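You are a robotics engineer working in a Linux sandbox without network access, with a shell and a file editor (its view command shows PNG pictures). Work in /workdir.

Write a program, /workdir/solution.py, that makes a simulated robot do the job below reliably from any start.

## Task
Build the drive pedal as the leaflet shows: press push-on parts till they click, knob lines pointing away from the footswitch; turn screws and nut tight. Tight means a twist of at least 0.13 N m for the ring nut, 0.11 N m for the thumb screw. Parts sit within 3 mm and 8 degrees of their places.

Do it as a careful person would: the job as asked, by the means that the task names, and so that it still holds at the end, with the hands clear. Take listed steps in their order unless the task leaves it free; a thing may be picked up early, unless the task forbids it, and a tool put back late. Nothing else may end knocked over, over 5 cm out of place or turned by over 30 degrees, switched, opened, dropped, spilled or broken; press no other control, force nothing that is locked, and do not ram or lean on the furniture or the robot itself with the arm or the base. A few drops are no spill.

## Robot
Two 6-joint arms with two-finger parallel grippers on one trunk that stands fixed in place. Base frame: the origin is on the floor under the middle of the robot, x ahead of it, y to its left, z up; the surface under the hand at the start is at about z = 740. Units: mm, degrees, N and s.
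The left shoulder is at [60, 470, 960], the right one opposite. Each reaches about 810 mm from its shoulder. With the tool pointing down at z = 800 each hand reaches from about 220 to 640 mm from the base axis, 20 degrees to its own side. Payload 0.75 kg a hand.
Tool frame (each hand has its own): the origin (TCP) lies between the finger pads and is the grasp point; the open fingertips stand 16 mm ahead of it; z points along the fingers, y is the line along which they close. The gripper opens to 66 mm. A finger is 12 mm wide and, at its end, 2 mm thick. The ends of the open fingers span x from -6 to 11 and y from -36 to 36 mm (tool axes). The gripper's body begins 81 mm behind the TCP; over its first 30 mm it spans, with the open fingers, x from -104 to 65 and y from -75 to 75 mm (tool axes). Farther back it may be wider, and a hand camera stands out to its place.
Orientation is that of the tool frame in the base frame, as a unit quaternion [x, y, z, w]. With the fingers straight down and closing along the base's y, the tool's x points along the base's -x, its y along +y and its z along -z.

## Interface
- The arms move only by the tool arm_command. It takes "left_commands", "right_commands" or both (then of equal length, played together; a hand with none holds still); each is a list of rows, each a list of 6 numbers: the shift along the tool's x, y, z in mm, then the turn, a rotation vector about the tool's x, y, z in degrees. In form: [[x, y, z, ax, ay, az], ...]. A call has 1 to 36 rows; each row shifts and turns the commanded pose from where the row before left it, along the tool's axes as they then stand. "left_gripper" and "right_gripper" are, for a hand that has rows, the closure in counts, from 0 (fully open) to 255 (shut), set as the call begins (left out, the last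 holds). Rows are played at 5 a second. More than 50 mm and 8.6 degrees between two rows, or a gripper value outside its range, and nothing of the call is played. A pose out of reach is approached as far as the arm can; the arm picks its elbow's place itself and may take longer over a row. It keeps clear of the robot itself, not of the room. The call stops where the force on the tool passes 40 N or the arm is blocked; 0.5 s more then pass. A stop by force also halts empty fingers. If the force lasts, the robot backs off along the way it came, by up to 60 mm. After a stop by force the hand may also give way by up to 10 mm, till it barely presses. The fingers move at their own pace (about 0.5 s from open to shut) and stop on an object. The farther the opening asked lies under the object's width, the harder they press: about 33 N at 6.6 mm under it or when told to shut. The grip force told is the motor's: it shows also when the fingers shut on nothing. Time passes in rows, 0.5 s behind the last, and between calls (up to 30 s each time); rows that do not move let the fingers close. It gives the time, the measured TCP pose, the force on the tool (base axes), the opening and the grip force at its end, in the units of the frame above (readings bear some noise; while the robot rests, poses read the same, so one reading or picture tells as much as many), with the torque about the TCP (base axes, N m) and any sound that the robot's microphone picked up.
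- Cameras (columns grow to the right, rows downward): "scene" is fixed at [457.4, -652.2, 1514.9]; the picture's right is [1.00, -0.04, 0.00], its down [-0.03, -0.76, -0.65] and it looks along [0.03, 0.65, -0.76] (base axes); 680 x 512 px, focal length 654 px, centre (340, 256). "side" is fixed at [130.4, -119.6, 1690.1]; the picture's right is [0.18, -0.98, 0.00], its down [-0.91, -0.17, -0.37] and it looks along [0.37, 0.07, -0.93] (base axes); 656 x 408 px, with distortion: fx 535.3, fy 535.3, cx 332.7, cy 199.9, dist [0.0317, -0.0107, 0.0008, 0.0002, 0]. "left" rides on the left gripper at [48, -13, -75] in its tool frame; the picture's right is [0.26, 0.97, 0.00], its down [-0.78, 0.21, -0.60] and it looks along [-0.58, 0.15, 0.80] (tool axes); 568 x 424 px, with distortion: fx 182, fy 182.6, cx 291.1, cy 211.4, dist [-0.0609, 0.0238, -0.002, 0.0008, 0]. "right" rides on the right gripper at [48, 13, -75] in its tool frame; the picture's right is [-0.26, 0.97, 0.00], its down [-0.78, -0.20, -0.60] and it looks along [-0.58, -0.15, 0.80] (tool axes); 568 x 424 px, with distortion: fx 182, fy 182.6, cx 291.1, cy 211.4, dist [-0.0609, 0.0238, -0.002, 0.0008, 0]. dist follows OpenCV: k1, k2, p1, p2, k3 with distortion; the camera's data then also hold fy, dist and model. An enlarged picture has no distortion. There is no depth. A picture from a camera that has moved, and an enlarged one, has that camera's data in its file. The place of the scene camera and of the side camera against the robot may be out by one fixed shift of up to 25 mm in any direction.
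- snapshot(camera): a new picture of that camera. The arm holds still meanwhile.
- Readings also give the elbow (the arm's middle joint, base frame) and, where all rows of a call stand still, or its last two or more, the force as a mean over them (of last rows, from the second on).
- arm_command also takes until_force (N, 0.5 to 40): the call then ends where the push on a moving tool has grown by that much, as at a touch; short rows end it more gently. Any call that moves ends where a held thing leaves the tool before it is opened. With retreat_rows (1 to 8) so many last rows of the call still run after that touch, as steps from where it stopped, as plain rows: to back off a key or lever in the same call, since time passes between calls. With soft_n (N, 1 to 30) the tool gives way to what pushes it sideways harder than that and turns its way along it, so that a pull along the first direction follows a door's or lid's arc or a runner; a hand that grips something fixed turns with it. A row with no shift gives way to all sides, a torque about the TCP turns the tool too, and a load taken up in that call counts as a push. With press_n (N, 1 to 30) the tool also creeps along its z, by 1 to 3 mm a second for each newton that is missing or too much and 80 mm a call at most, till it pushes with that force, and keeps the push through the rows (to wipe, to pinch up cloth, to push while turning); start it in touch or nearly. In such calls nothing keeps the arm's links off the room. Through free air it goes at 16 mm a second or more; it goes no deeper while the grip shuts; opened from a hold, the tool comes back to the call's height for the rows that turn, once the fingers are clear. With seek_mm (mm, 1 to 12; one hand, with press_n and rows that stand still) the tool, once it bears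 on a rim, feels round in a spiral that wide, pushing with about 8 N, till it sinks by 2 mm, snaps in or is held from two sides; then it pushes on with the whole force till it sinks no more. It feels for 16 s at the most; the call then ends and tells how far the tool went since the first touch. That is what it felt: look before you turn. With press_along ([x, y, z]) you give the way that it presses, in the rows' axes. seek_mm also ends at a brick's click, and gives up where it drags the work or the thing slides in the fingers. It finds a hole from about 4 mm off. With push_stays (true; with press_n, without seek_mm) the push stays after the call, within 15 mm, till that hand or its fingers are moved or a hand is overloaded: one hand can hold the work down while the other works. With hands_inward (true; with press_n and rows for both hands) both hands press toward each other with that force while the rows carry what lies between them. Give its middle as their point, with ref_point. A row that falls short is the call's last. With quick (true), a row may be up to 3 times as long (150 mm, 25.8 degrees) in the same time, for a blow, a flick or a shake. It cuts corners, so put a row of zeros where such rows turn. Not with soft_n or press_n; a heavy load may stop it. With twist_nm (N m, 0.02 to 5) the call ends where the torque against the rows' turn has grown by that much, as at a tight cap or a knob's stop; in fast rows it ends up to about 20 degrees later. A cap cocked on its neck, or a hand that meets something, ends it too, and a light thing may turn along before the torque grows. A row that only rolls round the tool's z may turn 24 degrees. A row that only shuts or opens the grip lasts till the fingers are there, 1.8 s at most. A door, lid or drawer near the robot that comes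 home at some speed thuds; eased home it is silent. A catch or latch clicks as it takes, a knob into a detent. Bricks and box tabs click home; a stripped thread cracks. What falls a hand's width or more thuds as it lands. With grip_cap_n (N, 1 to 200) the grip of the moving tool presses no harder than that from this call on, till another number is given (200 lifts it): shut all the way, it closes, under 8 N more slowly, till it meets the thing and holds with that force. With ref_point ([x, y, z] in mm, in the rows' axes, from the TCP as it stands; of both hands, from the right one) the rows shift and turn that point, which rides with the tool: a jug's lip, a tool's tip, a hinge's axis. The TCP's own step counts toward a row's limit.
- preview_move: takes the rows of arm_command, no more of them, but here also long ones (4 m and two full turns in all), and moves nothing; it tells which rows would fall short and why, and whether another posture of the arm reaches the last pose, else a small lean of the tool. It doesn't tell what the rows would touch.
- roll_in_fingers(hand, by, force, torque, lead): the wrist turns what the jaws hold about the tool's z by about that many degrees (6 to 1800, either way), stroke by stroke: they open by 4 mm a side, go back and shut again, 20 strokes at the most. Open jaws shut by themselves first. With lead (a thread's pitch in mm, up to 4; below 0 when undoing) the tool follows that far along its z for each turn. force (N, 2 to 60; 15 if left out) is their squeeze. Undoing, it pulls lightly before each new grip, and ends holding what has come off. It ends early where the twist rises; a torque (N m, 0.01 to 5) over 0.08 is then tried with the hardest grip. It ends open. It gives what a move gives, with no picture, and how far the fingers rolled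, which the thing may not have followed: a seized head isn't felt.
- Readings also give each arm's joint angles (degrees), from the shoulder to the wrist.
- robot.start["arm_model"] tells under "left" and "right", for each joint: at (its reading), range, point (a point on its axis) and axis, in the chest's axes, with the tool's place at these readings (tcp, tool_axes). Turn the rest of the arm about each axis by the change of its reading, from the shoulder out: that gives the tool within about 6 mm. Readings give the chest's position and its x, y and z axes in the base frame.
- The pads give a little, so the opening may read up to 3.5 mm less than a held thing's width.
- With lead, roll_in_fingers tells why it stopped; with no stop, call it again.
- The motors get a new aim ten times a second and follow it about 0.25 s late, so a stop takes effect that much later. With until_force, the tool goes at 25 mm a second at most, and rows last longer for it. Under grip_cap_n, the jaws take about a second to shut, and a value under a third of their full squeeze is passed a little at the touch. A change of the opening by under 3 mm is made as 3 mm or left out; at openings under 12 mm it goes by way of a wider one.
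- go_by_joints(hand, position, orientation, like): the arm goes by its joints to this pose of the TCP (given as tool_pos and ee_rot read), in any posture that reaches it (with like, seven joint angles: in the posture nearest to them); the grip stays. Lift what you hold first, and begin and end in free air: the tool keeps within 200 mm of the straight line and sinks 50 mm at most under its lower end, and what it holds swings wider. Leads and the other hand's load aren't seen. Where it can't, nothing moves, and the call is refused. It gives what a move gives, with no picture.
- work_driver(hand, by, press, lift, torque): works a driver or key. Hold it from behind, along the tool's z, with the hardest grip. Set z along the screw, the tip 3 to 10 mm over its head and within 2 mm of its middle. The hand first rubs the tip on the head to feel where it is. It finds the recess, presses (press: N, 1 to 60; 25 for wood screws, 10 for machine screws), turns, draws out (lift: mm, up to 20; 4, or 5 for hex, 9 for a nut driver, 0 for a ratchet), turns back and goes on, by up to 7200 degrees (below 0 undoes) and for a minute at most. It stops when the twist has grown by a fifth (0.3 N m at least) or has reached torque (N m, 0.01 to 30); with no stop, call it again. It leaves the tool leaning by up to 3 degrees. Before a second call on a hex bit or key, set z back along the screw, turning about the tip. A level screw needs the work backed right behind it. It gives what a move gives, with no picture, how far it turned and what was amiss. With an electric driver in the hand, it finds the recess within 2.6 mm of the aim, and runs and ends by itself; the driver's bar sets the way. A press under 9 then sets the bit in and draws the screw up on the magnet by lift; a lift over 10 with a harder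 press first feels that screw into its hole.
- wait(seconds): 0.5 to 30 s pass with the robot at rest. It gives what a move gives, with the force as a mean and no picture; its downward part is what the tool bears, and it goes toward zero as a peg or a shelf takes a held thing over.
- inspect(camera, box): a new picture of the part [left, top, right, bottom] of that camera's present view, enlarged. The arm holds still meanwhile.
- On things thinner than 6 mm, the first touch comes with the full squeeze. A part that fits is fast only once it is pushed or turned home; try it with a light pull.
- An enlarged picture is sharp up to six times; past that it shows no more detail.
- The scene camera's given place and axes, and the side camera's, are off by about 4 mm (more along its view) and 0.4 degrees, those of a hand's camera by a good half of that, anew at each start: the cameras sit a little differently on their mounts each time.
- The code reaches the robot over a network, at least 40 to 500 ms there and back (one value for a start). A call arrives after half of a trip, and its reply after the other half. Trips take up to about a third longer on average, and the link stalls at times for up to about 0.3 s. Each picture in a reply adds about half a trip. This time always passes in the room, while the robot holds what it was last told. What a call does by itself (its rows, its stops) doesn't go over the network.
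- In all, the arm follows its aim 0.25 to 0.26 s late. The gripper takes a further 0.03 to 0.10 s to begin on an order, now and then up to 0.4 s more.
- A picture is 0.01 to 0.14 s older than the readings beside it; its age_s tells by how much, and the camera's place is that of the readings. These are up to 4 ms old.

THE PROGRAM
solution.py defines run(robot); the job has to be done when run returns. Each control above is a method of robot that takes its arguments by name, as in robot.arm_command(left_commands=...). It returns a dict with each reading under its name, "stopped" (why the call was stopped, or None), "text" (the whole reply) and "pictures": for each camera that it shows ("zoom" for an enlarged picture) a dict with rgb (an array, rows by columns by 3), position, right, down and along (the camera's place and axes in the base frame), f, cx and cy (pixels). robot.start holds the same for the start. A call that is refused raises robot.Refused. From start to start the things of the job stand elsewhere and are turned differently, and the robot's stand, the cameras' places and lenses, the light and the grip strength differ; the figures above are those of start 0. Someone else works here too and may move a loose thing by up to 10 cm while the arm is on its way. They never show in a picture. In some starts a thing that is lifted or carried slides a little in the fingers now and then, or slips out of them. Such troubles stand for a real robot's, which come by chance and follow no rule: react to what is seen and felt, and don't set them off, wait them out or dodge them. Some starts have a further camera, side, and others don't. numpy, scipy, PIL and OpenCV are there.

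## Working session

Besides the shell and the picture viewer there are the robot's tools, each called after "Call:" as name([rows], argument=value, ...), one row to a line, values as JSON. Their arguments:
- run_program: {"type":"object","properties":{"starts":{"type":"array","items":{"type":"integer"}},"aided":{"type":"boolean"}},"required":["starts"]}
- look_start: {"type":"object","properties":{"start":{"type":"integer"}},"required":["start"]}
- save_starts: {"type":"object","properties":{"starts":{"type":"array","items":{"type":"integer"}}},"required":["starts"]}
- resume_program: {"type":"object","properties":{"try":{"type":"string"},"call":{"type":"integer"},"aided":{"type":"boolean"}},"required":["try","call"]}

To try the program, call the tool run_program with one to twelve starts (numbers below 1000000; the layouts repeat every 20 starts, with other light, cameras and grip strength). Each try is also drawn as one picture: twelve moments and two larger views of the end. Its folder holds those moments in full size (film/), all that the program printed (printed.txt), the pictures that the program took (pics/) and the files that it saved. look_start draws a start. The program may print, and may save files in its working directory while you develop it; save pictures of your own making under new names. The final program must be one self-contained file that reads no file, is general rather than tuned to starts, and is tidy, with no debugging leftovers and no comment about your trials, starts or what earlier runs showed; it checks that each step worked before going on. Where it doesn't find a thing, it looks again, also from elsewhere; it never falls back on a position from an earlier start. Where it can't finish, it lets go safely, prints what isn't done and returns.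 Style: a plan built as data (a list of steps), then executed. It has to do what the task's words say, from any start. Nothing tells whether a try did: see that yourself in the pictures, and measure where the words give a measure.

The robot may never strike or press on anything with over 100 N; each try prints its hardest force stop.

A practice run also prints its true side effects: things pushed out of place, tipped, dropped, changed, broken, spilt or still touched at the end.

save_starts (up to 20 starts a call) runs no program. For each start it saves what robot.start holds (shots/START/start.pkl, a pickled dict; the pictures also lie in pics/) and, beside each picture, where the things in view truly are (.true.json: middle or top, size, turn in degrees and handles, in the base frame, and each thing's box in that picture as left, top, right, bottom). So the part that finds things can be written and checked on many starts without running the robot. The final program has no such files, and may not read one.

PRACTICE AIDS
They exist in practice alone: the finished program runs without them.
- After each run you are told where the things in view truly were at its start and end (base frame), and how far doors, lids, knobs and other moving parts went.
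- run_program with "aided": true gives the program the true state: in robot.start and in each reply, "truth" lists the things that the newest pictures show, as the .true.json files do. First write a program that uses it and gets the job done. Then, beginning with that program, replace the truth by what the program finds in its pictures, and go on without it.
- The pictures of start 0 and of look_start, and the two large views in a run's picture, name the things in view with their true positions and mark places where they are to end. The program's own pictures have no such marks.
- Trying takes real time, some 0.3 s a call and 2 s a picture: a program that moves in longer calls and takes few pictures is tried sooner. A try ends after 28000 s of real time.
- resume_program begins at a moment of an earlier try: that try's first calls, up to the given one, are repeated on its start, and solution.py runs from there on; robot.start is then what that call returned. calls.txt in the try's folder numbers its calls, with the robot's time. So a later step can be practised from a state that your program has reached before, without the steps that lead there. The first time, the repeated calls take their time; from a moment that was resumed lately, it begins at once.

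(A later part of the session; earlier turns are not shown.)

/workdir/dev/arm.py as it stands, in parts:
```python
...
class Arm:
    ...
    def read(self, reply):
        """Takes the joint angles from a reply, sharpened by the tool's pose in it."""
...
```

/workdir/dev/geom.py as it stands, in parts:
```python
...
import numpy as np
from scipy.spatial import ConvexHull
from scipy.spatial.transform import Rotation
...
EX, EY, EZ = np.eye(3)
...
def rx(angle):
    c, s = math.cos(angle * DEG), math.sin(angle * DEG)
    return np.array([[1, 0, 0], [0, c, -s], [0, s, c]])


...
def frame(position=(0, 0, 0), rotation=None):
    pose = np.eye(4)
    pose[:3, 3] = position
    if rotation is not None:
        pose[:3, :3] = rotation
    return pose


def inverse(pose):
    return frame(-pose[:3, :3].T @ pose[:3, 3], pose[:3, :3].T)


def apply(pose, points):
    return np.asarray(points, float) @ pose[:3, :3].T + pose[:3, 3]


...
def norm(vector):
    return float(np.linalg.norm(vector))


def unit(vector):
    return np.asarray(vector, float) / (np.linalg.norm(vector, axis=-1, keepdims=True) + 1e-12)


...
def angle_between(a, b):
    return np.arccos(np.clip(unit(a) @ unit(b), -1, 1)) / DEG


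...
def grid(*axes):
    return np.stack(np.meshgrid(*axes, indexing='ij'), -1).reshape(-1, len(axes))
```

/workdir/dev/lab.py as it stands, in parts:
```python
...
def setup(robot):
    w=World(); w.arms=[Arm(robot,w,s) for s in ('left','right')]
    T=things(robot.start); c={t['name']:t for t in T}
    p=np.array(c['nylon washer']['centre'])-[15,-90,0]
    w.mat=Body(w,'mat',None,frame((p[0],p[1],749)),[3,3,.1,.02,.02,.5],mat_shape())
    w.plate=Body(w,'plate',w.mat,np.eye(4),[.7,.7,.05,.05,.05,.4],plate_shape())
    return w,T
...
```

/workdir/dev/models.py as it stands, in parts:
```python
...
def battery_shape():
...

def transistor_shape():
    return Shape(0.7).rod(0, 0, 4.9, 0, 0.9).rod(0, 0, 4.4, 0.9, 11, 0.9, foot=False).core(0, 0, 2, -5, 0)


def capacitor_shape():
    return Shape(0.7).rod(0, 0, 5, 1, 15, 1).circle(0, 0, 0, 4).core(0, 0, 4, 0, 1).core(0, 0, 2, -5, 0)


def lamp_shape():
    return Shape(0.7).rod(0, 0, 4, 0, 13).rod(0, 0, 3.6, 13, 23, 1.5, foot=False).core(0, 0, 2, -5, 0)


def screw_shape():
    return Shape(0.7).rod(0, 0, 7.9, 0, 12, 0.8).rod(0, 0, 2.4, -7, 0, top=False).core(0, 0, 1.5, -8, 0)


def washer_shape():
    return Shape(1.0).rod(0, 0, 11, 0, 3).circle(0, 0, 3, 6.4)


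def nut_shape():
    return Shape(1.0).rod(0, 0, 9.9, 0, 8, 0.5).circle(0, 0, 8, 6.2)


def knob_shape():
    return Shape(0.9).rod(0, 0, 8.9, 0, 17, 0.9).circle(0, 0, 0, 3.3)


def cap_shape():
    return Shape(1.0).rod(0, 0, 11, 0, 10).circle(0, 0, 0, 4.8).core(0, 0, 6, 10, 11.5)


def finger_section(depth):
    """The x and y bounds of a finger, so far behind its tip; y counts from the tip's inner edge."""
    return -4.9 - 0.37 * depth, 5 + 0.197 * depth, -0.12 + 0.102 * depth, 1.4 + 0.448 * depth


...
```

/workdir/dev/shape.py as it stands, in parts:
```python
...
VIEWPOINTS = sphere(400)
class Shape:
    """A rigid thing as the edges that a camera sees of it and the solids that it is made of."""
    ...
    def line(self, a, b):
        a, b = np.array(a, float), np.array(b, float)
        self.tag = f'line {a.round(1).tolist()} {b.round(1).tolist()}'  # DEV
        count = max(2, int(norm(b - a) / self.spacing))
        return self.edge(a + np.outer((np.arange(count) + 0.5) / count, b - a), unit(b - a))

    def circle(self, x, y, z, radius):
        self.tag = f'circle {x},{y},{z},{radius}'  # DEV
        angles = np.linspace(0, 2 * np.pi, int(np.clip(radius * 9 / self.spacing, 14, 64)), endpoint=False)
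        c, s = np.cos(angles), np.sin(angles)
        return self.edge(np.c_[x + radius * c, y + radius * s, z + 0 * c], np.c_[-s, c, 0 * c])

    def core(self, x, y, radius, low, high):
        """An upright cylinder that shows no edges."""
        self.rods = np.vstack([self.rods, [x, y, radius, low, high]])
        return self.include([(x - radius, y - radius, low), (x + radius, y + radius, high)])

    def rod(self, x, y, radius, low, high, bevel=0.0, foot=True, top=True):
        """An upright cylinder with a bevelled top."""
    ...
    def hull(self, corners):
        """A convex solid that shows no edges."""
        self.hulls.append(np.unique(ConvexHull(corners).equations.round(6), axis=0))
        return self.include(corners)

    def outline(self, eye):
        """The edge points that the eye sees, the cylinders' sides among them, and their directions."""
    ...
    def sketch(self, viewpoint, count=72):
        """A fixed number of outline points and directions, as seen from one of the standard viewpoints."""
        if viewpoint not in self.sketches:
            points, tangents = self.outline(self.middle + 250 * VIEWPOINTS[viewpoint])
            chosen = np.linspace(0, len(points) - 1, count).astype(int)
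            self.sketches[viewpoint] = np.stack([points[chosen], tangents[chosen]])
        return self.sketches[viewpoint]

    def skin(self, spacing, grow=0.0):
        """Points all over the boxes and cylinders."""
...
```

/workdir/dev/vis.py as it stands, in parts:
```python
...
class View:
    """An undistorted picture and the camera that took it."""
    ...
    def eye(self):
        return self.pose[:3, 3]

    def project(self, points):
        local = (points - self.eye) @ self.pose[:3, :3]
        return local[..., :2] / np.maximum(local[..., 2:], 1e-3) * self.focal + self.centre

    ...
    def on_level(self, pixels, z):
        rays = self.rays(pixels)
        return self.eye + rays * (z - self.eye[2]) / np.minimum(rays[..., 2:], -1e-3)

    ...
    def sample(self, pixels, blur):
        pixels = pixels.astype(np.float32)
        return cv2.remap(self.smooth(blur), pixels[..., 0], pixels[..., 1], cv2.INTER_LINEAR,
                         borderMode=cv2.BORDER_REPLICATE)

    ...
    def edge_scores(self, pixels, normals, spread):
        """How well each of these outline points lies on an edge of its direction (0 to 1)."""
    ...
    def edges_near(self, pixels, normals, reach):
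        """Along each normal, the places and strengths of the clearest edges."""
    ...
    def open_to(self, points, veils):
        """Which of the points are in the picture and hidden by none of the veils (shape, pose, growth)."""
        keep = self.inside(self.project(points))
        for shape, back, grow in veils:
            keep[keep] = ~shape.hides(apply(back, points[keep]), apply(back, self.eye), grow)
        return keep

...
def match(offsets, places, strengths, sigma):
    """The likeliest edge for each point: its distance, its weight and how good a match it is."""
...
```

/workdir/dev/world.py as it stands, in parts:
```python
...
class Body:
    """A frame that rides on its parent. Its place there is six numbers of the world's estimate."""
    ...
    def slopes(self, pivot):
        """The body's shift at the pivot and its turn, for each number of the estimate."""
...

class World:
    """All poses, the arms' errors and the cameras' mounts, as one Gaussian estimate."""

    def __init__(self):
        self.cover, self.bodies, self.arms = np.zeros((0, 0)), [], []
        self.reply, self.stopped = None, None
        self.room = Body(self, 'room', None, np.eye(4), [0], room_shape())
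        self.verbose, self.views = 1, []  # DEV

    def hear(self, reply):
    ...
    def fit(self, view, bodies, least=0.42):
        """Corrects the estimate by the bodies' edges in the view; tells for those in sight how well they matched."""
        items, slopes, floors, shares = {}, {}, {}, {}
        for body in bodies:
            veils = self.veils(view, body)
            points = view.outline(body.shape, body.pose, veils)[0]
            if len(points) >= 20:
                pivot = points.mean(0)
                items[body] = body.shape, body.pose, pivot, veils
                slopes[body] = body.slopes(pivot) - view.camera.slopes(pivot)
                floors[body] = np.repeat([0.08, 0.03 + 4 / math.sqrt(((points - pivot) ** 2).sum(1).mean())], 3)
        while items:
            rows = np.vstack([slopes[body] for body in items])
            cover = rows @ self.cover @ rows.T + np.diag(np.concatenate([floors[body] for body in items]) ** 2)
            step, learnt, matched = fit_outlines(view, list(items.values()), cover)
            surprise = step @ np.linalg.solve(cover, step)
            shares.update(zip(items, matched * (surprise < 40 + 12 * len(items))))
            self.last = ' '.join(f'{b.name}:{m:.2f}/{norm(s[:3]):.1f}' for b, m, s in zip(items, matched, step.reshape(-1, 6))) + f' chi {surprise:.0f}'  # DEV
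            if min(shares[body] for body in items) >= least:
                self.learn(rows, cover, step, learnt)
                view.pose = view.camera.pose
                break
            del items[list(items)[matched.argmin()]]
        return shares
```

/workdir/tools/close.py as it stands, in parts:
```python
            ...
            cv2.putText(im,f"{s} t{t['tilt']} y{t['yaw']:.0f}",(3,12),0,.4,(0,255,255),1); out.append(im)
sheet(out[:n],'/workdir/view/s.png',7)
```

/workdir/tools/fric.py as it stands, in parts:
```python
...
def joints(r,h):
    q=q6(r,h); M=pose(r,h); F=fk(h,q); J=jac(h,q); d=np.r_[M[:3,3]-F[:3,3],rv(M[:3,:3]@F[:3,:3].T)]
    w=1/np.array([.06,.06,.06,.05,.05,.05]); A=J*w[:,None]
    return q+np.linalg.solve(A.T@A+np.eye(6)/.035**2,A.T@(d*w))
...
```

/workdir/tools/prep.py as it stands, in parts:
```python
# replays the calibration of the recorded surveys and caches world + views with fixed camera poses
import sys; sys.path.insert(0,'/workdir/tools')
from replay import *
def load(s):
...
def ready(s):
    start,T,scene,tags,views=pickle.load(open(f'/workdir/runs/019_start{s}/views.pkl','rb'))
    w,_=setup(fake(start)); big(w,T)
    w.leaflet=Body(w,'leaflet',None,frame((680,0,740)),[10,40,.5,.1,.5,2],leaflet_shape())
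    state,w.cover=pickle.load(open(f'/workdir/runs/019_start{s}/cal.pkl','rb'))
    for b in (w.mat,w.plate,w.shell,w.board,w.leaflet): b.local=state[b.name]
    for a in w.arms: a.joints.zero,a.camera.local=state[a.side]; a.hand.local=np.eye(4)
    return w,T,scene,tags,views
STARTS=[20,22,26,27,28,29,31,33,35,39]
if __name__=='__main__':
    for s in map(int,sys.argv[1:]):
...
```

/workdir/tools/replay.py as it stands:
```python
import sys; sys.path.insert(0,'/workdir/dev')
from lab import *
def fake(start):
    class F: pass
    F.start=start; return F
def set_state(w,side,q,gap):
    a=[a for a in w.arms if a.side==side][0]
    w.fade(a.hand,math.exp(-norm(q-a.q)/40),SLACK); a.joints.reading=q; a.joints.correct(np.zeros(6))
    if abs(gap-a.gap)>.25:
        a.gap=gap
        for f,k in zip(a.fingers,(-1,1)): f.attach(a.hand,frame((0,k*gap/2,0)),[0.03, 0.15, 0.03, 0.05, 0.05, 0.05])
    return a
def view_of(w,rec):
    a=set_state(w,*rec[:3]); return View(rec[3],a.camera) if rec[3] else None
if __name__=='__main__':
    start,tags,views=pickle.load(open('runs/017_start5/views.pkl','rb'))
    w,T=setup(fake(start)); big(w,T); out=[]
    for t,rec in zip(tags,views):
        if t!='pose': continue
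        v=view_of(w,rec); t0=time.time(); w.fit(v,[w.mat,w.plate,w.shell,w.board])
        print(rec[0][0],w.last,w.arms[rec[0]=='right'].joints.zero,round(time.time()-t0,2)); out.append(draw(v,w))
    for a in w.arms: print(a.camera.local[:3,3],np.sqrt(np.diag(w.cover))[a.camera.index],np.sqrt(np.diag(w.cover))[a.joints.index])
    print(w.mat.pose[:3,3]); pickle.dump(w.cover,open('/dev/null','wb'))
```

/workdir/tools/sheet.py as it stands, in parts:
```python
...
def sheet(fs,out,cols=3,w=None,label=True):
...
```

```bash
cd /workdir && cat > dev/find.py <<'EOF'
from motion import *  # DEV


# ---------------------------------------------------------------- finding the parts

def resting(tilts, step=15):
    """Orientations of a round part, by the tilts of its axis."""
    return [rz(way) @ ry(tilt) for tilt in tilts for way in range(0, 360, step if tilt % 180 else 360)]


class Kind:
    """A sort of part: its shape, the ways in which it may lie and its colours."""

    def __init__(self, name, shape, rests, count=1, legs=False):
        self.name, self.shape, self.rests, self.count, self.legs = name, shape, np.array(rests), count, legs
        self.skin = shape.skin(shape.reach / 5) - shape.middle
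        self.heights = -(self.rests[:, 2] @ self.skin.T).min(1)


SLIM = resting((0, 90, 65, 115))
STOUT = resting((0, 90, 180)) + resting((35, 62, 118, 145), 30)
FLAT = [rz(way) for way in range(0, 360, 10)]
KINDS = {kind.name: kind for kind in (
    Kind('battery', battery_shape(), FLAT + [way @ side for way in FLAT for side in (ry(90), ry(-90), rx(13), rx(-13))]),
    Kind('transistor', transistor_shape(), SLIM, 3, True),
    Kind('lamp', lamp_shape(), SLIM, 1, True),
    Kind('yellow capacitor', capacitor_shape(), SLIM, 1, True),
    Kind('blue capacitor', capacitor_shape(), SLIM, 1, True),
    Kind('screw', screw_shape(), STOUT, 2),
    Kind('washer', washer_shape(), resting((0,)) + resting((25, 50), 30)),
    Kind('nut', nut_shape(), resting((0, 90)) + resting((30, 60), 30)),
    Kind('cap', cap_shape(), STOUT),
    Kind('knob', knob_shape(), STOUT, 3))}


def guesses(view, kind, point, radius, count=3):
    """The poses of a kind, standing on the level of the point and near it, whose outlines best lie on edges."""
    shape, scale = kind.shape, view.scale(point)
    ray = unit(point - view.eye)
    middles = point + np.outer(kind.heights / ray[2], ray)
    viewpoints = (-ray @ kind.rests @ VIEWPOINTS.T).argmax(1)
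    sketches = np.array([shape.sketch(k) for k in viewpoints])
    points = (sketches[:, 0] - shape.middle) @ kind.rests.transpose(0, 2, 1) + middles[:, None]
    pixels, normals = view.normals(points, sketches[:, 1] @ kind.rests.transpose(0, 2, 1))
    stride = max(0.11 * shape.reach, 1.2 / scale)
    steps = np.arange(-int(radius / stride), int(radius / stride) + 1) * stride * scale
    shifts = grid(steps, steps).astype(np.float32)
    shifts = shifts[np.linalg.norm(shifts, axis=1) <= radius * scale]
    scores = np.array([view.edge_scores(own.astype(np.float32) + shifts[:, None], across, 0.6 * stride * scale).mean(1)
                       for own, across in zip(pixels, normals)])
    found = []
    for k in np.argsort(-scores.max(1)):
        if len(found) < count and all(abs(kind.rests[k] - other[:3, :3])[:, 1 if kind.name == 'battery' else 2].max() > 0.45
                                      for _, other in found):
            middle = view.on_level(view.project(middles[k]) + shifts[scores[k].argmax()], middles[k, 2])
            found.append((scores[k].max(), frame(middle - kind.rests[k] @ shape.middle, kind.rests[k])))
    return found
EOF
python3 - <<'EOF'
import re
s=open('/workdir/dev/models.py').read()
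s=s.replace("Shape(0.7).rod(0, 0, 4, 0, 13).rod(0, 0, 3.6, 13, 23, 1.5, foot=False)","Shape(0.7).rod(0, 0, 4, 0.4, 14, 0.4).rod(0, 0, 3.4, 14, 23, 1.6, foot=False)")
s=s.replace("rod(0, 0, 11, 0, 10).circle(0, 0, 0, 4.8).core(0, 0, 6, 10, 11.5)","rod(0, 0, 11, 0, 9).circle(0, 0, 0, 4.8).core(0, 0, 6, 9, 11)")
open('/workdir/dev/models.py','w').write(s)
EOF
cat > tools/partfit.py <<'EOF'
import sys; sys.path.insert(0,'/workdir/tools')
from prep import *
from find import *
import collections,os
NAMES={'block battery':'battery','red lamp':'lamp','thumb screw':'screw','nylon washer':'washer','ring nut':'nut','footswitch cap':'cap','pointer knob':'knob'}
def pairs(want):
    for s in STARTS:
        w,T,scene,tags,views=ready(s)
        idx=[i for i,t in enumerate(tags) if isinstance(t,dict)]
        for i in idx[::2]:
            t=tags[i]; n=NAMES.get(t['name'],t['name'])
            if want in n and (want!='cap' or n=='cap'): yield s,w,t,KINDS[n],views[i:i+2]
def both(w,kind,t,recs):
    v=view_of(w,recs[0]); P=np.array(t['centre'],float); P0=P+unit(P-v.eye)*((t['foot_top_z'][0] if t['tilt']!=90 else P[2]-min(t['size'])/2)-P[2])/unit(P-v.eye)[2]
    best=None
    for sc,pose in guesses(v,kind,P0,14):
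        c=w.cover.copy(); st=[(b,b.local.copy()) for b in w.bodies]; z=[a.joints.zero.copy() for a in w.arms]
        b=Body(w,kind.name,None,pose,[2.5,2.5,2.5,7,7,7],kind.shape); ms=[]; vs=[]
        for r in recs+recs[:0]:
            v=view_of(w,r); ms.append(w.fit(v,[b],.3).get(b,0)); vs.append((v,b.pose.copy()))
        w.bodies.remove(b); w.cover=c
        for bb,l in st: bb.local=l
        for a,zz in zip(w.arms,z): a.joints.zero=zz
        if best is None or sum(ms)>sum(best[0]): best=(ms,vs,sc)
    return best
class B: pass
if __name__=='__main__':
    out=[]; R=collections.defaultdict(list); data=[]
    for s,w,t,kind,recs in pairs(sys.argv[1]):
        t0=time.time(); ms,vs,sc=both(w,kind,t,recs); sh=kind.shape
        for (v,P),m in zip(vs,ms):
            p,tg=v.outline(sh,P); tags=np.array(sh.tags+sh.mtags)[v.keep]
            im=v.rgb[...,::-1].copy()
            for u in v.project(p): cv2.circle(im,tuple(int(round(a)) for a in u),1,(0,255,255),-1)
            c=v.project(apply(P,sh.middle)); r=int(v.scale(P[:3,3])*sh.reach*1.2)
            im=cv2.resize(cv2.getRectSubPix(im,(2*r,2*r),tuple(map(float,c))),(200,200),interpolation=cv2.INTER_AREA)
            cv2.putText(im,f"{s} {sc:.2f} {m:.2f} t{angle_between(P[:3,2],EZ):.0f}",(3,12),0,.4,(0,255,255),1); out.append(im)
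            if min(ms)>.4:
                data.append((kind.name,s,v.rgb,v.focal,v.centre,v.pose,P))
                u,n=v.normals(p,tg); J=v.slopes(p,n,p)[:,:3]@P[:3,:3]; pl,stg=v.edges_near(u,n,10); loc=apply(inverse(P),p)
                for g in set(tags):
                    k=tags==g; o=unit(loc[k]*(1,1,0))
                    R[g].append((np.c_[J[k],0*J[k,0]] if g[0]=='l' else np.c_[0*J[k,:2],J[k,2],(J[k]*o).sum(1)],pl[k],stg[k]))
    for g,L in sorted(R.items()):
        J,pl,st=[np.vstack(a) for a in zip(*L)]; x=np.zeros(4)
        for sg in np.geomspace(4,1,20):
            gp,wt,top=match(J@x,pl,st,sg); x+=np.linalg.solve(J.T@(J*wt[:,None])+np.eye(4)*3,J.T@(wt*gp))
        print(g,len(J),'%.2f'%top.mean(),' '.join('%.2f'%a for a in x))
    pickle.dump(data,open(f'/tmp/parts_{sys.argv[1]}.pkl','wb'))
    sheet(out[:int(sys.argv[2])],'/workdir/view/s.png',8)
EOF
export OMP_NUM_THREADS=1 OPENBLAS_NUM_THREADS=1; time python3 tools/partfit.py transistor 32
```

```text
circle 0,0,0,4.9 112 0.50 0.00 0.00 0.04 -0.35
circle 0,0,0.9,4.9 102 0.40 0.00 0.00 -0.59 -0.75
circle 0,0,10.1,4.4 103 0.65 0.00 0.00 0.06 0.06
circle 0,0,11,3.5000000000000004 109 0.53 0.00 0.00 0.01 -0.04
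mantle 0,0,0-0.9,4.9 15 0.42 0.00 0.00 -0.00 -0.48
mantle 0,0,0.9-11,4.4 132 0.65 0.00 0.00 0.00 0.04
real	0m23.270s
user	0m22.209s
sys	0m1.174s
```

View /workdir/view/s.png

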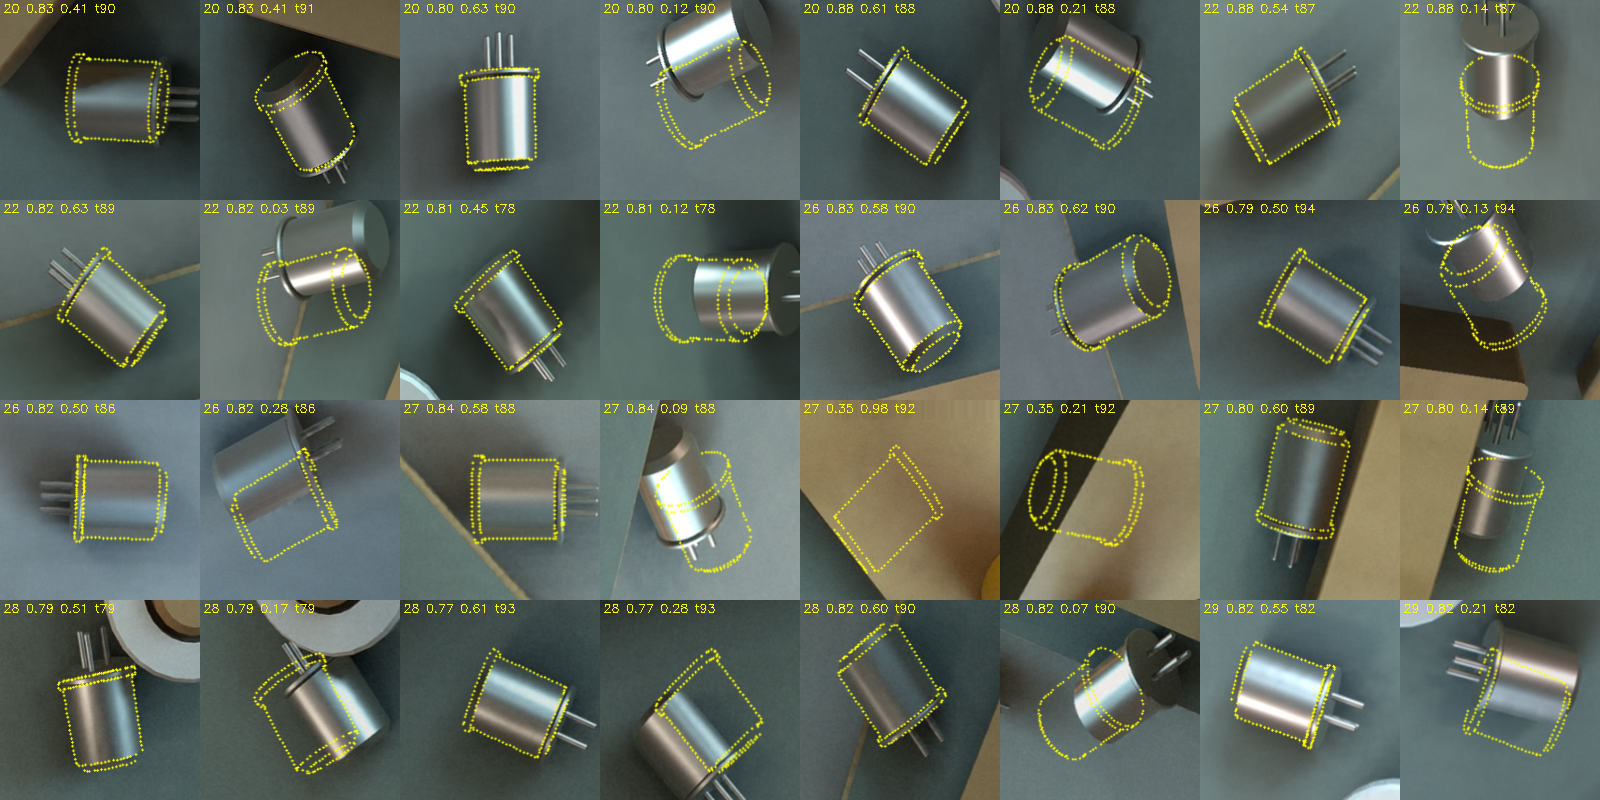

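```bash
cd /workdir && python3 - <<'EOF'
s=open('dev/world.py').read()
s=s.replace("""                floors[body] = np.repeat([0.08, 0.03 + 4 / math.sqrt(((points - pivot) ** 2).sum(1).mean())], 3)
""","""                floors[body] = blur_floor(points - pivot, pivot - view.eye)
""")
s=s.replace("np.diag(np.concatenate([floors[body] for body in items]) ** 2)","block_diag(*[floors[body] for body in items])")
s=s.replace("""class World:
""","""def blur_floor(outline, ray):
    \"\"\"The covariance below which one picture cannot tell the pose of a thing with this outline.\"\"\"
    size = math.sqrt((outline ** 2).sum(1).mean())
    return block_diag(0.08 ** 2 * np.eye(3) + np.outer(ray, ray) * (0.12 / size) ** 2, (0.03 + 4 / size) ** 2 * np.eye(3))


class World:
""")
open('dev/world.py','w').write(s)
s=open('dev/geom.py').read()
s=s.replace("from scipy.spatial import ConvexHull","from scipy.linalg import block_diag\nfrom scipy.spatial import ConvexHull")
open('dev/geom.py','w').write(s)
s=open('dev/models.py').read()
s=s.replace("rod(0, 0, 4.9, 0, 0.9).rod(0, 0, 4.4, 0.9, 11, 0.9, foot=False)","rod(0, 0, 4.6, 0, 0.9, top=False).rod(0, 0, 4.4, 0.9, 11, 0.9, foot=False)")
open('dev/models.py','w').write(s)
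EOF
cat >> dev/find.py <<'EOF'


def flipped(shape, pose):
    """The pose of a round part with its body end for end."""
    return pose @ frame((0, 0, shape.high[2]), rx(180))


def leg_marks(view, shape, pose, veils):
    """How clearly the picture shows wires where this pose has them; nothing where they would be hidden."""
    aside = unit(np.cross(pose[:3, 2], pose[:3, 3] - view.eye))
    points = apply(pose, np.outer(np.linspace(-1, -4.6, 13), EZ))
    points = points[view.open_to(points, [*veils, (shape, inverse(pose), 0.1)]) | False]
    return points
EOF
python3 - <<'EOF'
s=open('/workdir/dev/find.py').read()
s=s[:s.index('def leg_marks')]+'''def wires(view, shape, pose, veils):
    """How clearly the picture shows wires where this pose has them; None where they would be hidden."""
    aside = unit(np.cross(pose[:3, 2], pose[:3, 3] - view.eye))
    points = apply(pose, np.outer(np.linspace(-1, -4.6, 13), EZ))
    points = points[view.open_to(points, [*veils, (Shape().core(0, 0, shape.high[0], 0, shape.high[2]), inverse(pose), 0.1)])]
    if len(points) < 4 or angle_between(pose[:3, 2], view.eye - pose[:3, 3]) > 150:
        return None
    profile = view.sample(view.project(points[:, None] + np.outer(np.linspace(-2.8, 2.8, 29), aside)), 0.7).mean(0)
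    return float(np.sqrt(((2 * profile[3:-3] - profile[6:] - profile[:-6]) ** 2).mean()))
'''
open('/workdir/dev/find.py','w').write(s)
s=open('/workdir/tools/partfit.py').read()
s=s.replace("""        c=w.cover.copy()""","""        if kind.legs:
            ev=[]
            for pp in (pose,flipped(kind.shape,pose)): ev.append(wires(v0,kind.shape,pp,[]))
            if None not in ev and ev[1]>ev[0]: pose=flipped(kind.shape,pose)
        c=w.cover.copy()""").replace("    best=None\n","    best=None; v0=v\n")
s=s.replace("""t{angle_between(P[:3,2],EZ):.0f}\"""","""t{angle_between(P[:3,2],EZ):.0f} {wires(v,sh,P,[]) or -1:.0f}/{wires(v,sh,flipped(sh,P),[]) or -1:.0f}\"""")
open('/workdir/tools/partfit.py','w').write(s)
EOF
export OMP_NUM_THREADS=1 OPENBLAS_NUM_THREADS=1; time python3 tools/partfit.py transistor 32
```

```text
circle 0,0,0,4.6 1582 0.55 0.00 0.00 -0.06 0.41
circle 0,0,10.1,4.4 1370 0.52 0.00 0.00 0.10 0.24
circle 0,0,11,3.5000000000000004 1356 0.48 0.00 0.00 0.19 0.10
mantle 0,0,0-0.9,4.6 222 0.35 0.00 0.00 -0.00 -0.04
mantle 0,0,0.9-11,4.4 1953 0.59 0.00 0.00 -0.00 0.16
real	0m19.414s
user	0m18.485s
sys	0m1.060s
```

View /workdir/view/s.png

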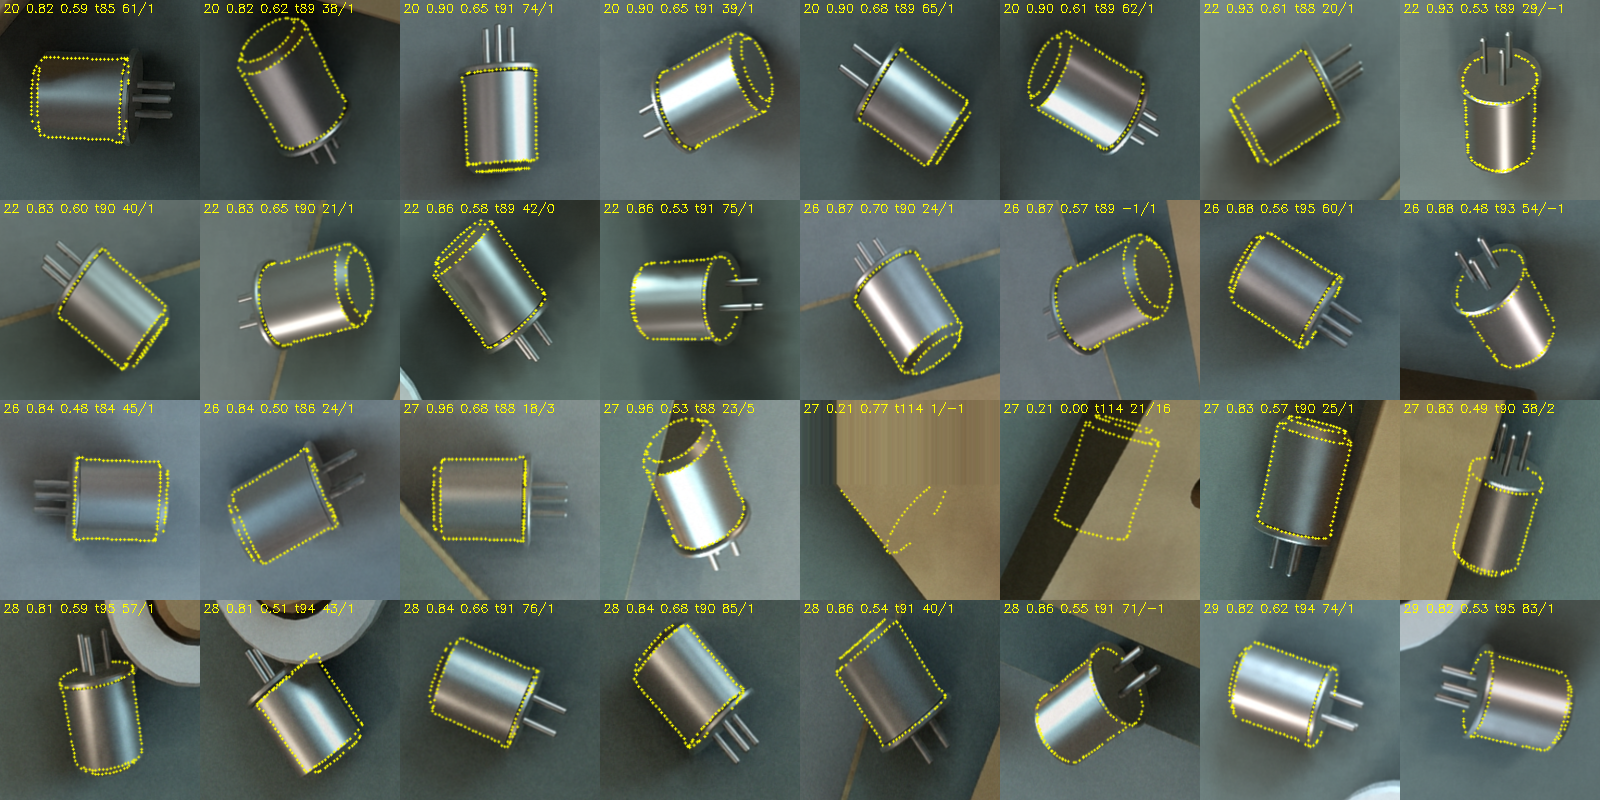

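```bash
cd /workdir && export OMP_NUM_THREADS=1 OPENBLAS_NUM_THREADS=1; (for k in capacitor lamp screw; do echo $k; python3 tools/partfit.py $k 8; done > /tmp/a.txt & for k in knob cap washer nut battery; do echo $k; python3 tools/partfit.py $k 16; cp view/s.png view/$k.png; done > /tmp/b.txt; wait); cat /tmp/a.txt /tmp/b.txt
cat > tools/profile.py <<'EOF'
import sys; sys.path.insert(0,'/workdir/tools')
from prep import *
from find import *
out=[]
for n in ('transistor','capacitor','lamp','screw'):
    acc=[];
    for name,s,rgb,f,c,pose,P in pickle.load(open(f'/tmp/parts_{n}.pkl','rb')):
        sh=KINDS[name].shape; ray=unit(apply(P,sh.middle)-pose[:3,3])
        if abs(ray@P[:3,2])>.2: continue
        v=View(dict(rgb=rgb,f=f[0],fy=f[1],cx=c[0]+.5,cy=c[1]+.5),type('C',(),dict(pose=pose)))
        a=unit(np.cross(P[:3,2],ray)); zz,xx=np.meshgrid(np.arange(-10,25,.05),np.arange(-9,9,.05))
        pts=P[:3,3]+zz[...,None]*P[:3,2]+xx[...,None]*a
        im=v.sample(v.project(pts),.5); g=np.linalg.norm(np.dstack([cv2.Sobel(im,-1,1,0),cv2.Sobel(im,-1,0,1)]),axis=2); acc.append(g/(g+15))
    m=np.mean(acc,0); m=(m+m[::-1])/2; im=cv2.cvtColor((255*m/m.max()).astype(np.uint8),cv2.COLOR_GRAY2BGR)
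    for z in range(-10,25): cv2.line(im,((z+10)*20,0 if z%5==0 else 170),((z+10)*20,360 if z%5==0 else 190),(0,200,255) if z else (0,0,255),1)
    for x in range(-9,9): cv2.line(im,(0,(x+9)*20),(700 if x%5==0 else 30,(x+9)*20),(0,200,0),1)
    cv2.putText(im,f'{n} {len(acc)}',(40,14),0,.5,(0,255,255),1); out.append(im)
sheet(out,'/workdir/view/s.png',2)
EOF
mv tools/profile.py tools/prof.py; python3 tools/prof.py
```

```text
capacitor
circle 0,0,0,4 559 0.67 0.00 0.00 -0.05 0.13
circle 0,0,1,5 1087 0.66 0.00 0.00 -0.03 0.17
circle 0,0,14,5 1490 0.70 0.00 0.00 0.01 0.12
circle 0,0,15,4 1260 0.62 0.00 0.00 0.05 0.12
mantle 0,0,1-15,5 1451 0.67 0.00 0.00 -0.00 0.10
lamp
circle 0,0,0.4,4 498 0.39 0.00 0.00 -0.13 0.13
circle 0,0,13.6,4 507 0.44 0.00 0.00 -0.07 0.08
circle 0,0,14,3.6 408 0.35 0.00 0.00 -0.09 -0.03
circle 0,0,21.4,3.4 491 0.50 0.00 0.00 0.28 0.05
circle 0,0,23,1.7999999999999998 270 0.43 0.00 0.00 0.17 0.17
mantle 0,0,0.4-14,4 791 0.63 0.00 0.00 -0.00 0.06
mantle 0,0,14-23,3.4 449 0.66 0.00 0.00 0.00 -0.02
screw
circle 0,0,-7,2.4 284 0.21 0.00 0.00 0.90 -0.14
circle 0,0,0,7.9 681 0.62 0.00 0.00 -0.01 0.01
circle 0,0,11.2,7.9 470 0.46 0.00 0.00 0.09 0.04
circle 0,0,12,7.1000000000000005 510 0.56 0.00 0.00 -0.10 0.18
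mantle 0,0,-7-0,2.4 477 0.14 0.00 0.00 -0.00 -0.00
mantle 0,0,0-12,7.9 801 0.61 0.00 0.00 -0.00 0.02
knob
circle 0,0,0,3.3 65 0.61 0.00 0.00 -0.01 0.33
circle 0,0,0,8.9 1677 0.47 0.00 0.00 0.16 -0.10
circle 0,0,16.1,8.9 3321 0.60 0.00 0.00 -0.02 0.02
circle 0,0,17,8.0 3335 0.62 0.00 0.00 -0.05 -0.13
mantle 0,0,0-17,8.9 1289 0.62 0.00 0.00 -0.00 0.05
cap
circle 0,0,0,11 450 0.58 0.00 0.00 -0.34 -0.01
circle 0,0,0,4.8 27 0.55 0.00 0.00 0.18 -0.70
circle 0,0,9.0,11 1009 0.76 0.00 0.00 0.07 0.02
mantle 0,0,0-9,11 194 0.61 0.00 0.00 -0.00 -0.12
washer
circle 0,0,0,11 555 0.77 0.00 0.00 0.20 -0.01
circle 0,0,3,6.4 1073 0.80 0.00 0.00 0.04 0.02
circle 0,0,3.0,11 1211 0.77 0.00 0.00 -0.43 0.06
mantle 0,0,0-3,11 62 0.86 0.00 0.00 0.00 0.02
nut
circle 0,0,0,9.9 437 0.35 0.00 0.00 -0.29 -0.36
circle 0,0,7.5,9.9 1225 0.58 0.00 0.00 0.51 -0.46
circle 0,0,8,6.2 1057 0.78 0.00 0.00 0.00 0.05
circle 0,0,8,9.4 1220 0.58 0.00 0.00 0.01 0.04
mantle 0,0,0-8,9.9 114 0.42 0.00 0.00 0.00 0.05
battery
line [-12.0, -22.0, 0.0] [12.0, -22.0, 0.0] 45 0.33 -0.00 0.51 -3.52 0.00
line [-12.0, -22.0, 17.0] [12.0, -22.0, 17.0] 394 0.63 0.00 0.01 0.05 0.00
line [-12.0, 24.0, 0.0] [12.0, 24.0, 0.0] 134 0.44 0.00 0.20 0.63 0.00
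line [-12.0, 24.0, 17.0] [12.0, 24.0, 17.0] 381 0.69 -0.00 -0.09 0.11 0.00
line [-13.0, -10.0, 0.0] [-13.0, -10.0, 17.0] 38 0.37 -0.01 1.65 0.00 0.00
line [-13.0, -10.0, 17.0] [13.0, -10.0, 17.0] 416 0.49 -0.00 0.07 0.11 0.00
line [-13.0, -21.0, 0.0] [-13.0, 23.0, 0.0] 241 0.69 0.02 -0.00 0.39 0.00
line [-13.0, -21.0, 17.0] [-13.0, 23.0, 17.0] 662 0.73 -0.03 -0.00 -0.01 0.00
line [-13.0, -22.0, 1.0] [-13.0, -22.0, 16.0] 51 0.62 -0.11 0.45 0.00 0.00
line [-13.0, 24.0, 1.0] [-13.0, 24.0, 16.0] 45 0.31 -0.20 -0.76 0.00 0.00
line [13.0, -10.0, 0.0] [13.0, -10.0, 17.0] 46 0.61 0.01 0.23 0.00 0.00
line [13.0, -21.0, 0.0] [13.0, 23.0, 0.0] 299 0.66 0.06 -0.00 0.39 0.00
line [13.0, -21.0, 17.0] [13.0, 23.0, 17.0] 661 0.74 0.01 0.00 0.02 0.00
line [13.0, -22.0, 1.0] [13.0, -22.0, 16.0] 57 0.56 -0.05 -0.45 -0.00 0.00
line [13.0, 24.0, 1.0] [13.0, 24.0, 16.0] 46 0.49 -0.03 0.01 -0.00 0.00
```

View /workdir/view/s.png

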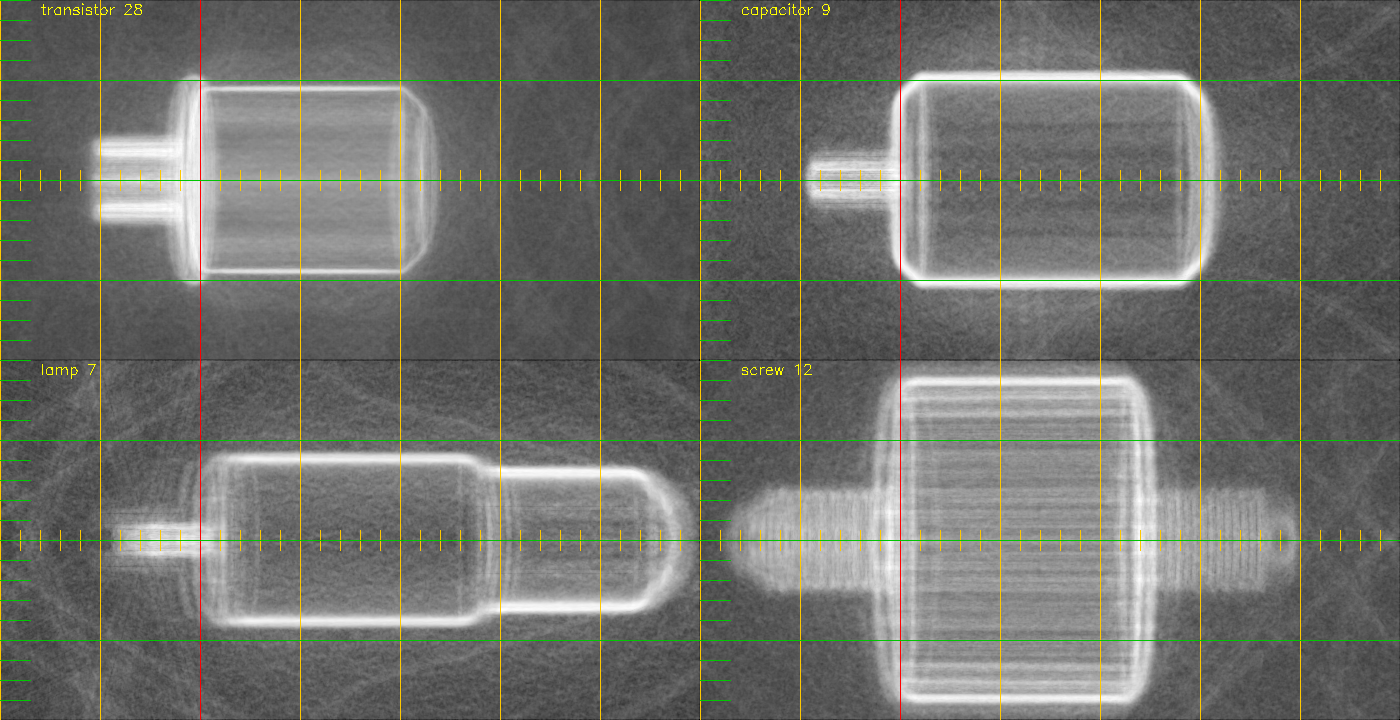

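```bash
cd /workdir && python3 -c "
import cv2,numpy as np
cv2.imwrite('view/s.png',np.vstack([cv2.imread('view/cap.png'),cv2.imread('view/nut.png')[:200],cv2.imread('view/washer.png')[:200]]))"
```

```text
(no output)
```

View /workdir/view/s.png

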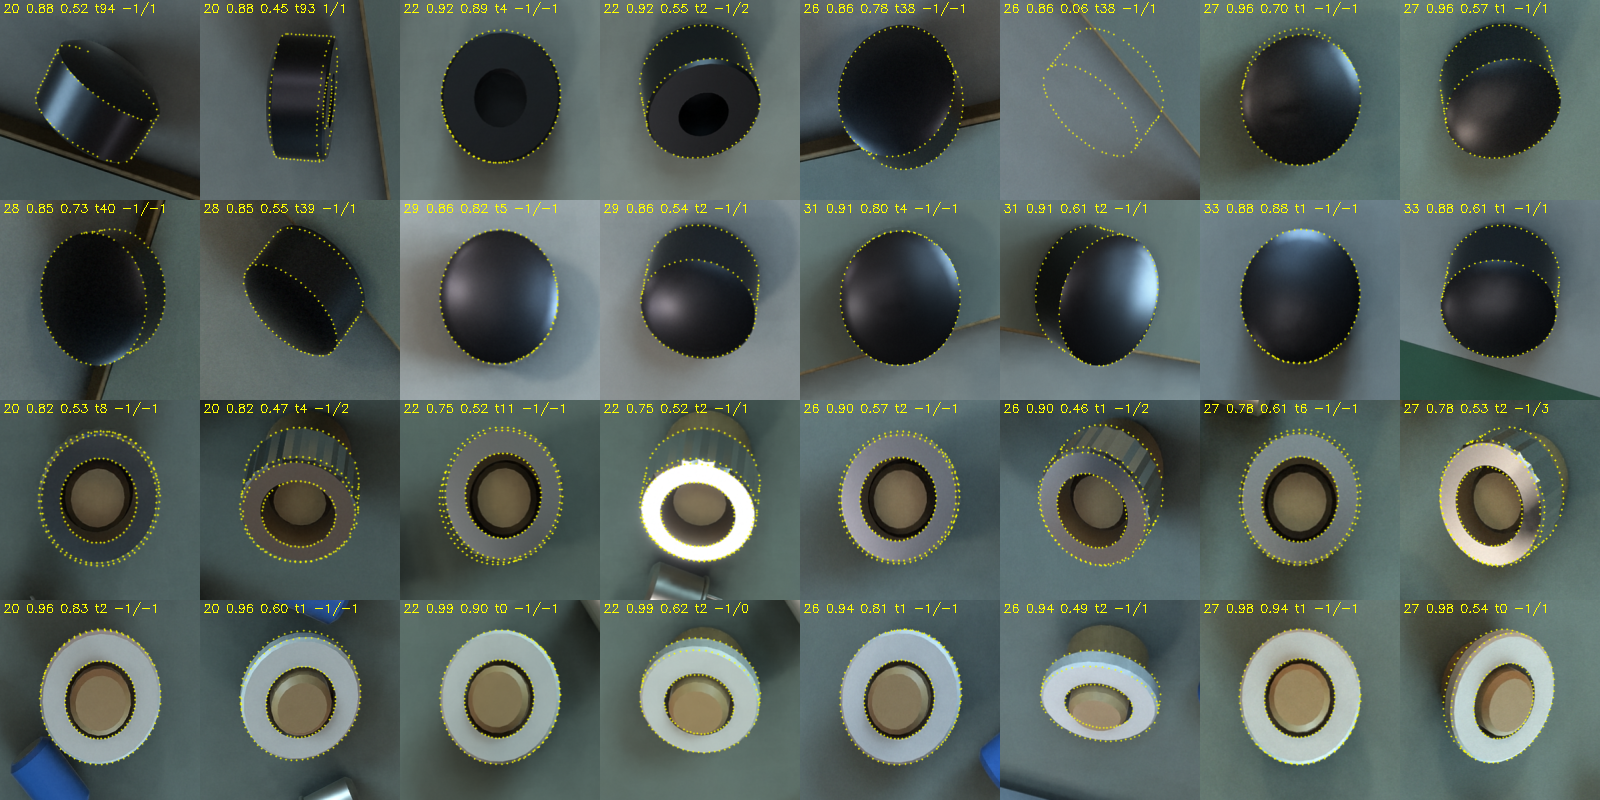

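```bash
cd /workdir && python3 - <<'EOF'
s=open('dev/models.py').read()
a=s.index('def transistor_shape'); b=s.index('def finger_section')
s=s[:a]+'''def transistor_shape():
    return Shape(0.7).rod(0, 0, 5.05, 0, 0.8).rod(0, 0, 4.52, 0.8, 11.9, 1, foot=False).core(0, 0, 2.2, -4.6, 0)


def capacitor_shape():
    return Shape(0.7).rod(0, 0, 5.08, 1, 15, 1).circle(0, 0, 0, 4.1).core(0, 0, 4.1, 0, 1).core(0, 0, 2.2, -4.6, 0)


def lamp_shape():
    return Shape(0.7).rod(0, 0, 4.05, 0.1, 13.8, 0.45).rod(0, 0, 3.4, 13.8, 23, 1.5, foot=False).core(0, 0, 2.2, -4.6, 0)


def screw_shape():
    return Shape(0.7).rod(0, 0, 7.92, 0, 11.9, 0.6).core(0, 0, 2.5, -6.4, 0).core(0, 0, 1.5, -7.9, 0)


def washer_shape():
    return Shape(1.0).rod(0, 0, 11, 0.2, 2.7).circle(0, 0, 3, 6.4)


def nut_shape():
    return Shape(1.0).rod(0, 0, 9.5, 0, 8).circle(0, 0, 8, 6.25)


def knob_shape():
    return Shape(0.9).rod(0, 0, 8.9, 0.1, 17, 0.95)


def cap_shape():
    return Shape(1.0).rod(0, 0, 10.95, 0, 9.3).core(0, 0, 5, 9.3, 11)


'''+s[b:]
open('dev/models.py','w').write(s)
EOF
cat > tools/cols.py <<'EOF'
import sys; sys.path.insert(0,'/workdir/tools')
from prep import *
from find import *
def mk(rgb,f,c,pose): return View(dict(rgb=rgb,f=f[0],fy=f[1],cx=c[0]+.5,cy=c[1]+.5),type('C',(),dict(pose=pose)))
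if __name__=='__main__':
  import collections
  D=collections.defaultdict(list)
  for n in ('transistor','capacitor','lamp','screw','knob','cap','washer','nut','battery'):
    for name,s,rgb,f,c,pose,P in pickle.load(open(f'/tmp/parts_{n}.pkl','rb')):
        v=mk(rgb,f,c,pose); sh=KINDS[name].shape; u=v.project(v.outline(sh,P)[0]); hull=cv2.convexHull(u.astype(np.float32))[:,0]; m=hull.mean(0)
        mask=np.zeros(rgb.shape[:2],np.uint8); cv2.fillConvexPoly(mask,(m+(hull-m)*.92).astype(int),1); out=np.zeros_like(mask); cv2.fillConvexPoly(out,(m+(hull-m)*1.6).astype(int),1); cv2.fillConvexPoly(out,(m+(hull-m)*1.15).astype(int),0)
        px=rgb[mask>0].astype(float)+4; bg=np.median(rgb[out>0],0)+4
        rg,bgc=np.log(px[:,0]/px[:,1]),np.log(px[:,2]/px[:,1])
        D[name].append((np.median(rg),np.median(bgc),np.percentile(bgc,25),np.median(px.mean(1)),np.median(px.mean(1))/bg.mean(),np.log(bg[0]/bg[1]),np.log(bg[2]/bg[1])))
  for k,a in D.items():
    a=np.array(a); print(f'{k:17s}',len(a),'  '.join(f"{n} {a[:,i].min():.2f}..{a[:,i].max():.2f}" for i,n in enumerate(('rg','bg','bg25','lum','rel','B.rg','B.bg'))))
EOF
python3 tools/cols.py
```

```text
transistor        58 rg -0.13..0.05  bg -0.11..0.02  bg25 -0.19..-0.01  lum 55.67..182.67  rel 0.79..1.68  B.rg -0.28..-0.05  B.bg -0.19..0.08
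blue capacitor    20 rg -0.83..-0.49  bg 0.47..0.64  bg25 0.18..0.62  lum 66.33..145.67  rel 0.77..1.76  B.rg -0.27..-0.09  B.bg -0.17..0.06
yellow capacitor  18 rg -0.07..0.22  bg -1.39..0.01  bg25 -1.49..-1.09  lum 66.33..164.00  rel 0.69..1.22  B.rg -0.20..0.17  B.bg -0.36..0.05
lamp              20 rg 0.98..1.39  bg -0.22..-0.02  bg25 -0.29..-0.08  lum 54.67..96.67  rel 0.61..1.14  B.rg -0.21..0.12  B.bg -0.25..0.05
screw             20 rg 0.06..0.27  bg -0.84..-0.57  bg25 -0.96..-0.69  lum 45.33..146.33  rel 0.56..1.54  B.rg -0.24..0.10  B.bg -0.24..0.06
knob              58 rg -0.13..0.06  bg -0.16..-0.03  bg25 -0.21..-0.03  lum 104.33..214.33  rel 0.74..1.88  B.rg -0.28..-0.02  B.bg -0.10..0.09
cap               18 rg -0.17..-0.02  bg 0.00..0.15  bg25 -0.07..0.09  lum 18.33..54.33  rel 0.21..0.43  B.rg -0.23..-0.05  B.bg -0.05..0.06
washer            20 rg -0.13..-0.01  bg -0.04..0.06  bg25 -0.33..-0.17  lum 156.00..212.33  rel 1.78..2.23  B.rg -0.25..-0.14  B.bg -0.06..0.06
nut               20 rg -0.06..0.10  bg -0.10..0.02  bg25 -0.34..-0.13  lum 56.00..140.00  rel 0.55..1.45  B.rg -0.27..-0.10  B.bg -0.06..0.04
battery           20 rg -0.45..0.00  bg -0.05..0.65  bg25 -0.85..0.54  lum 43.00..76.67  rel 0.79..1.42  B.rg -0.50..-0.14  B.bg -0.32..0.03
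```

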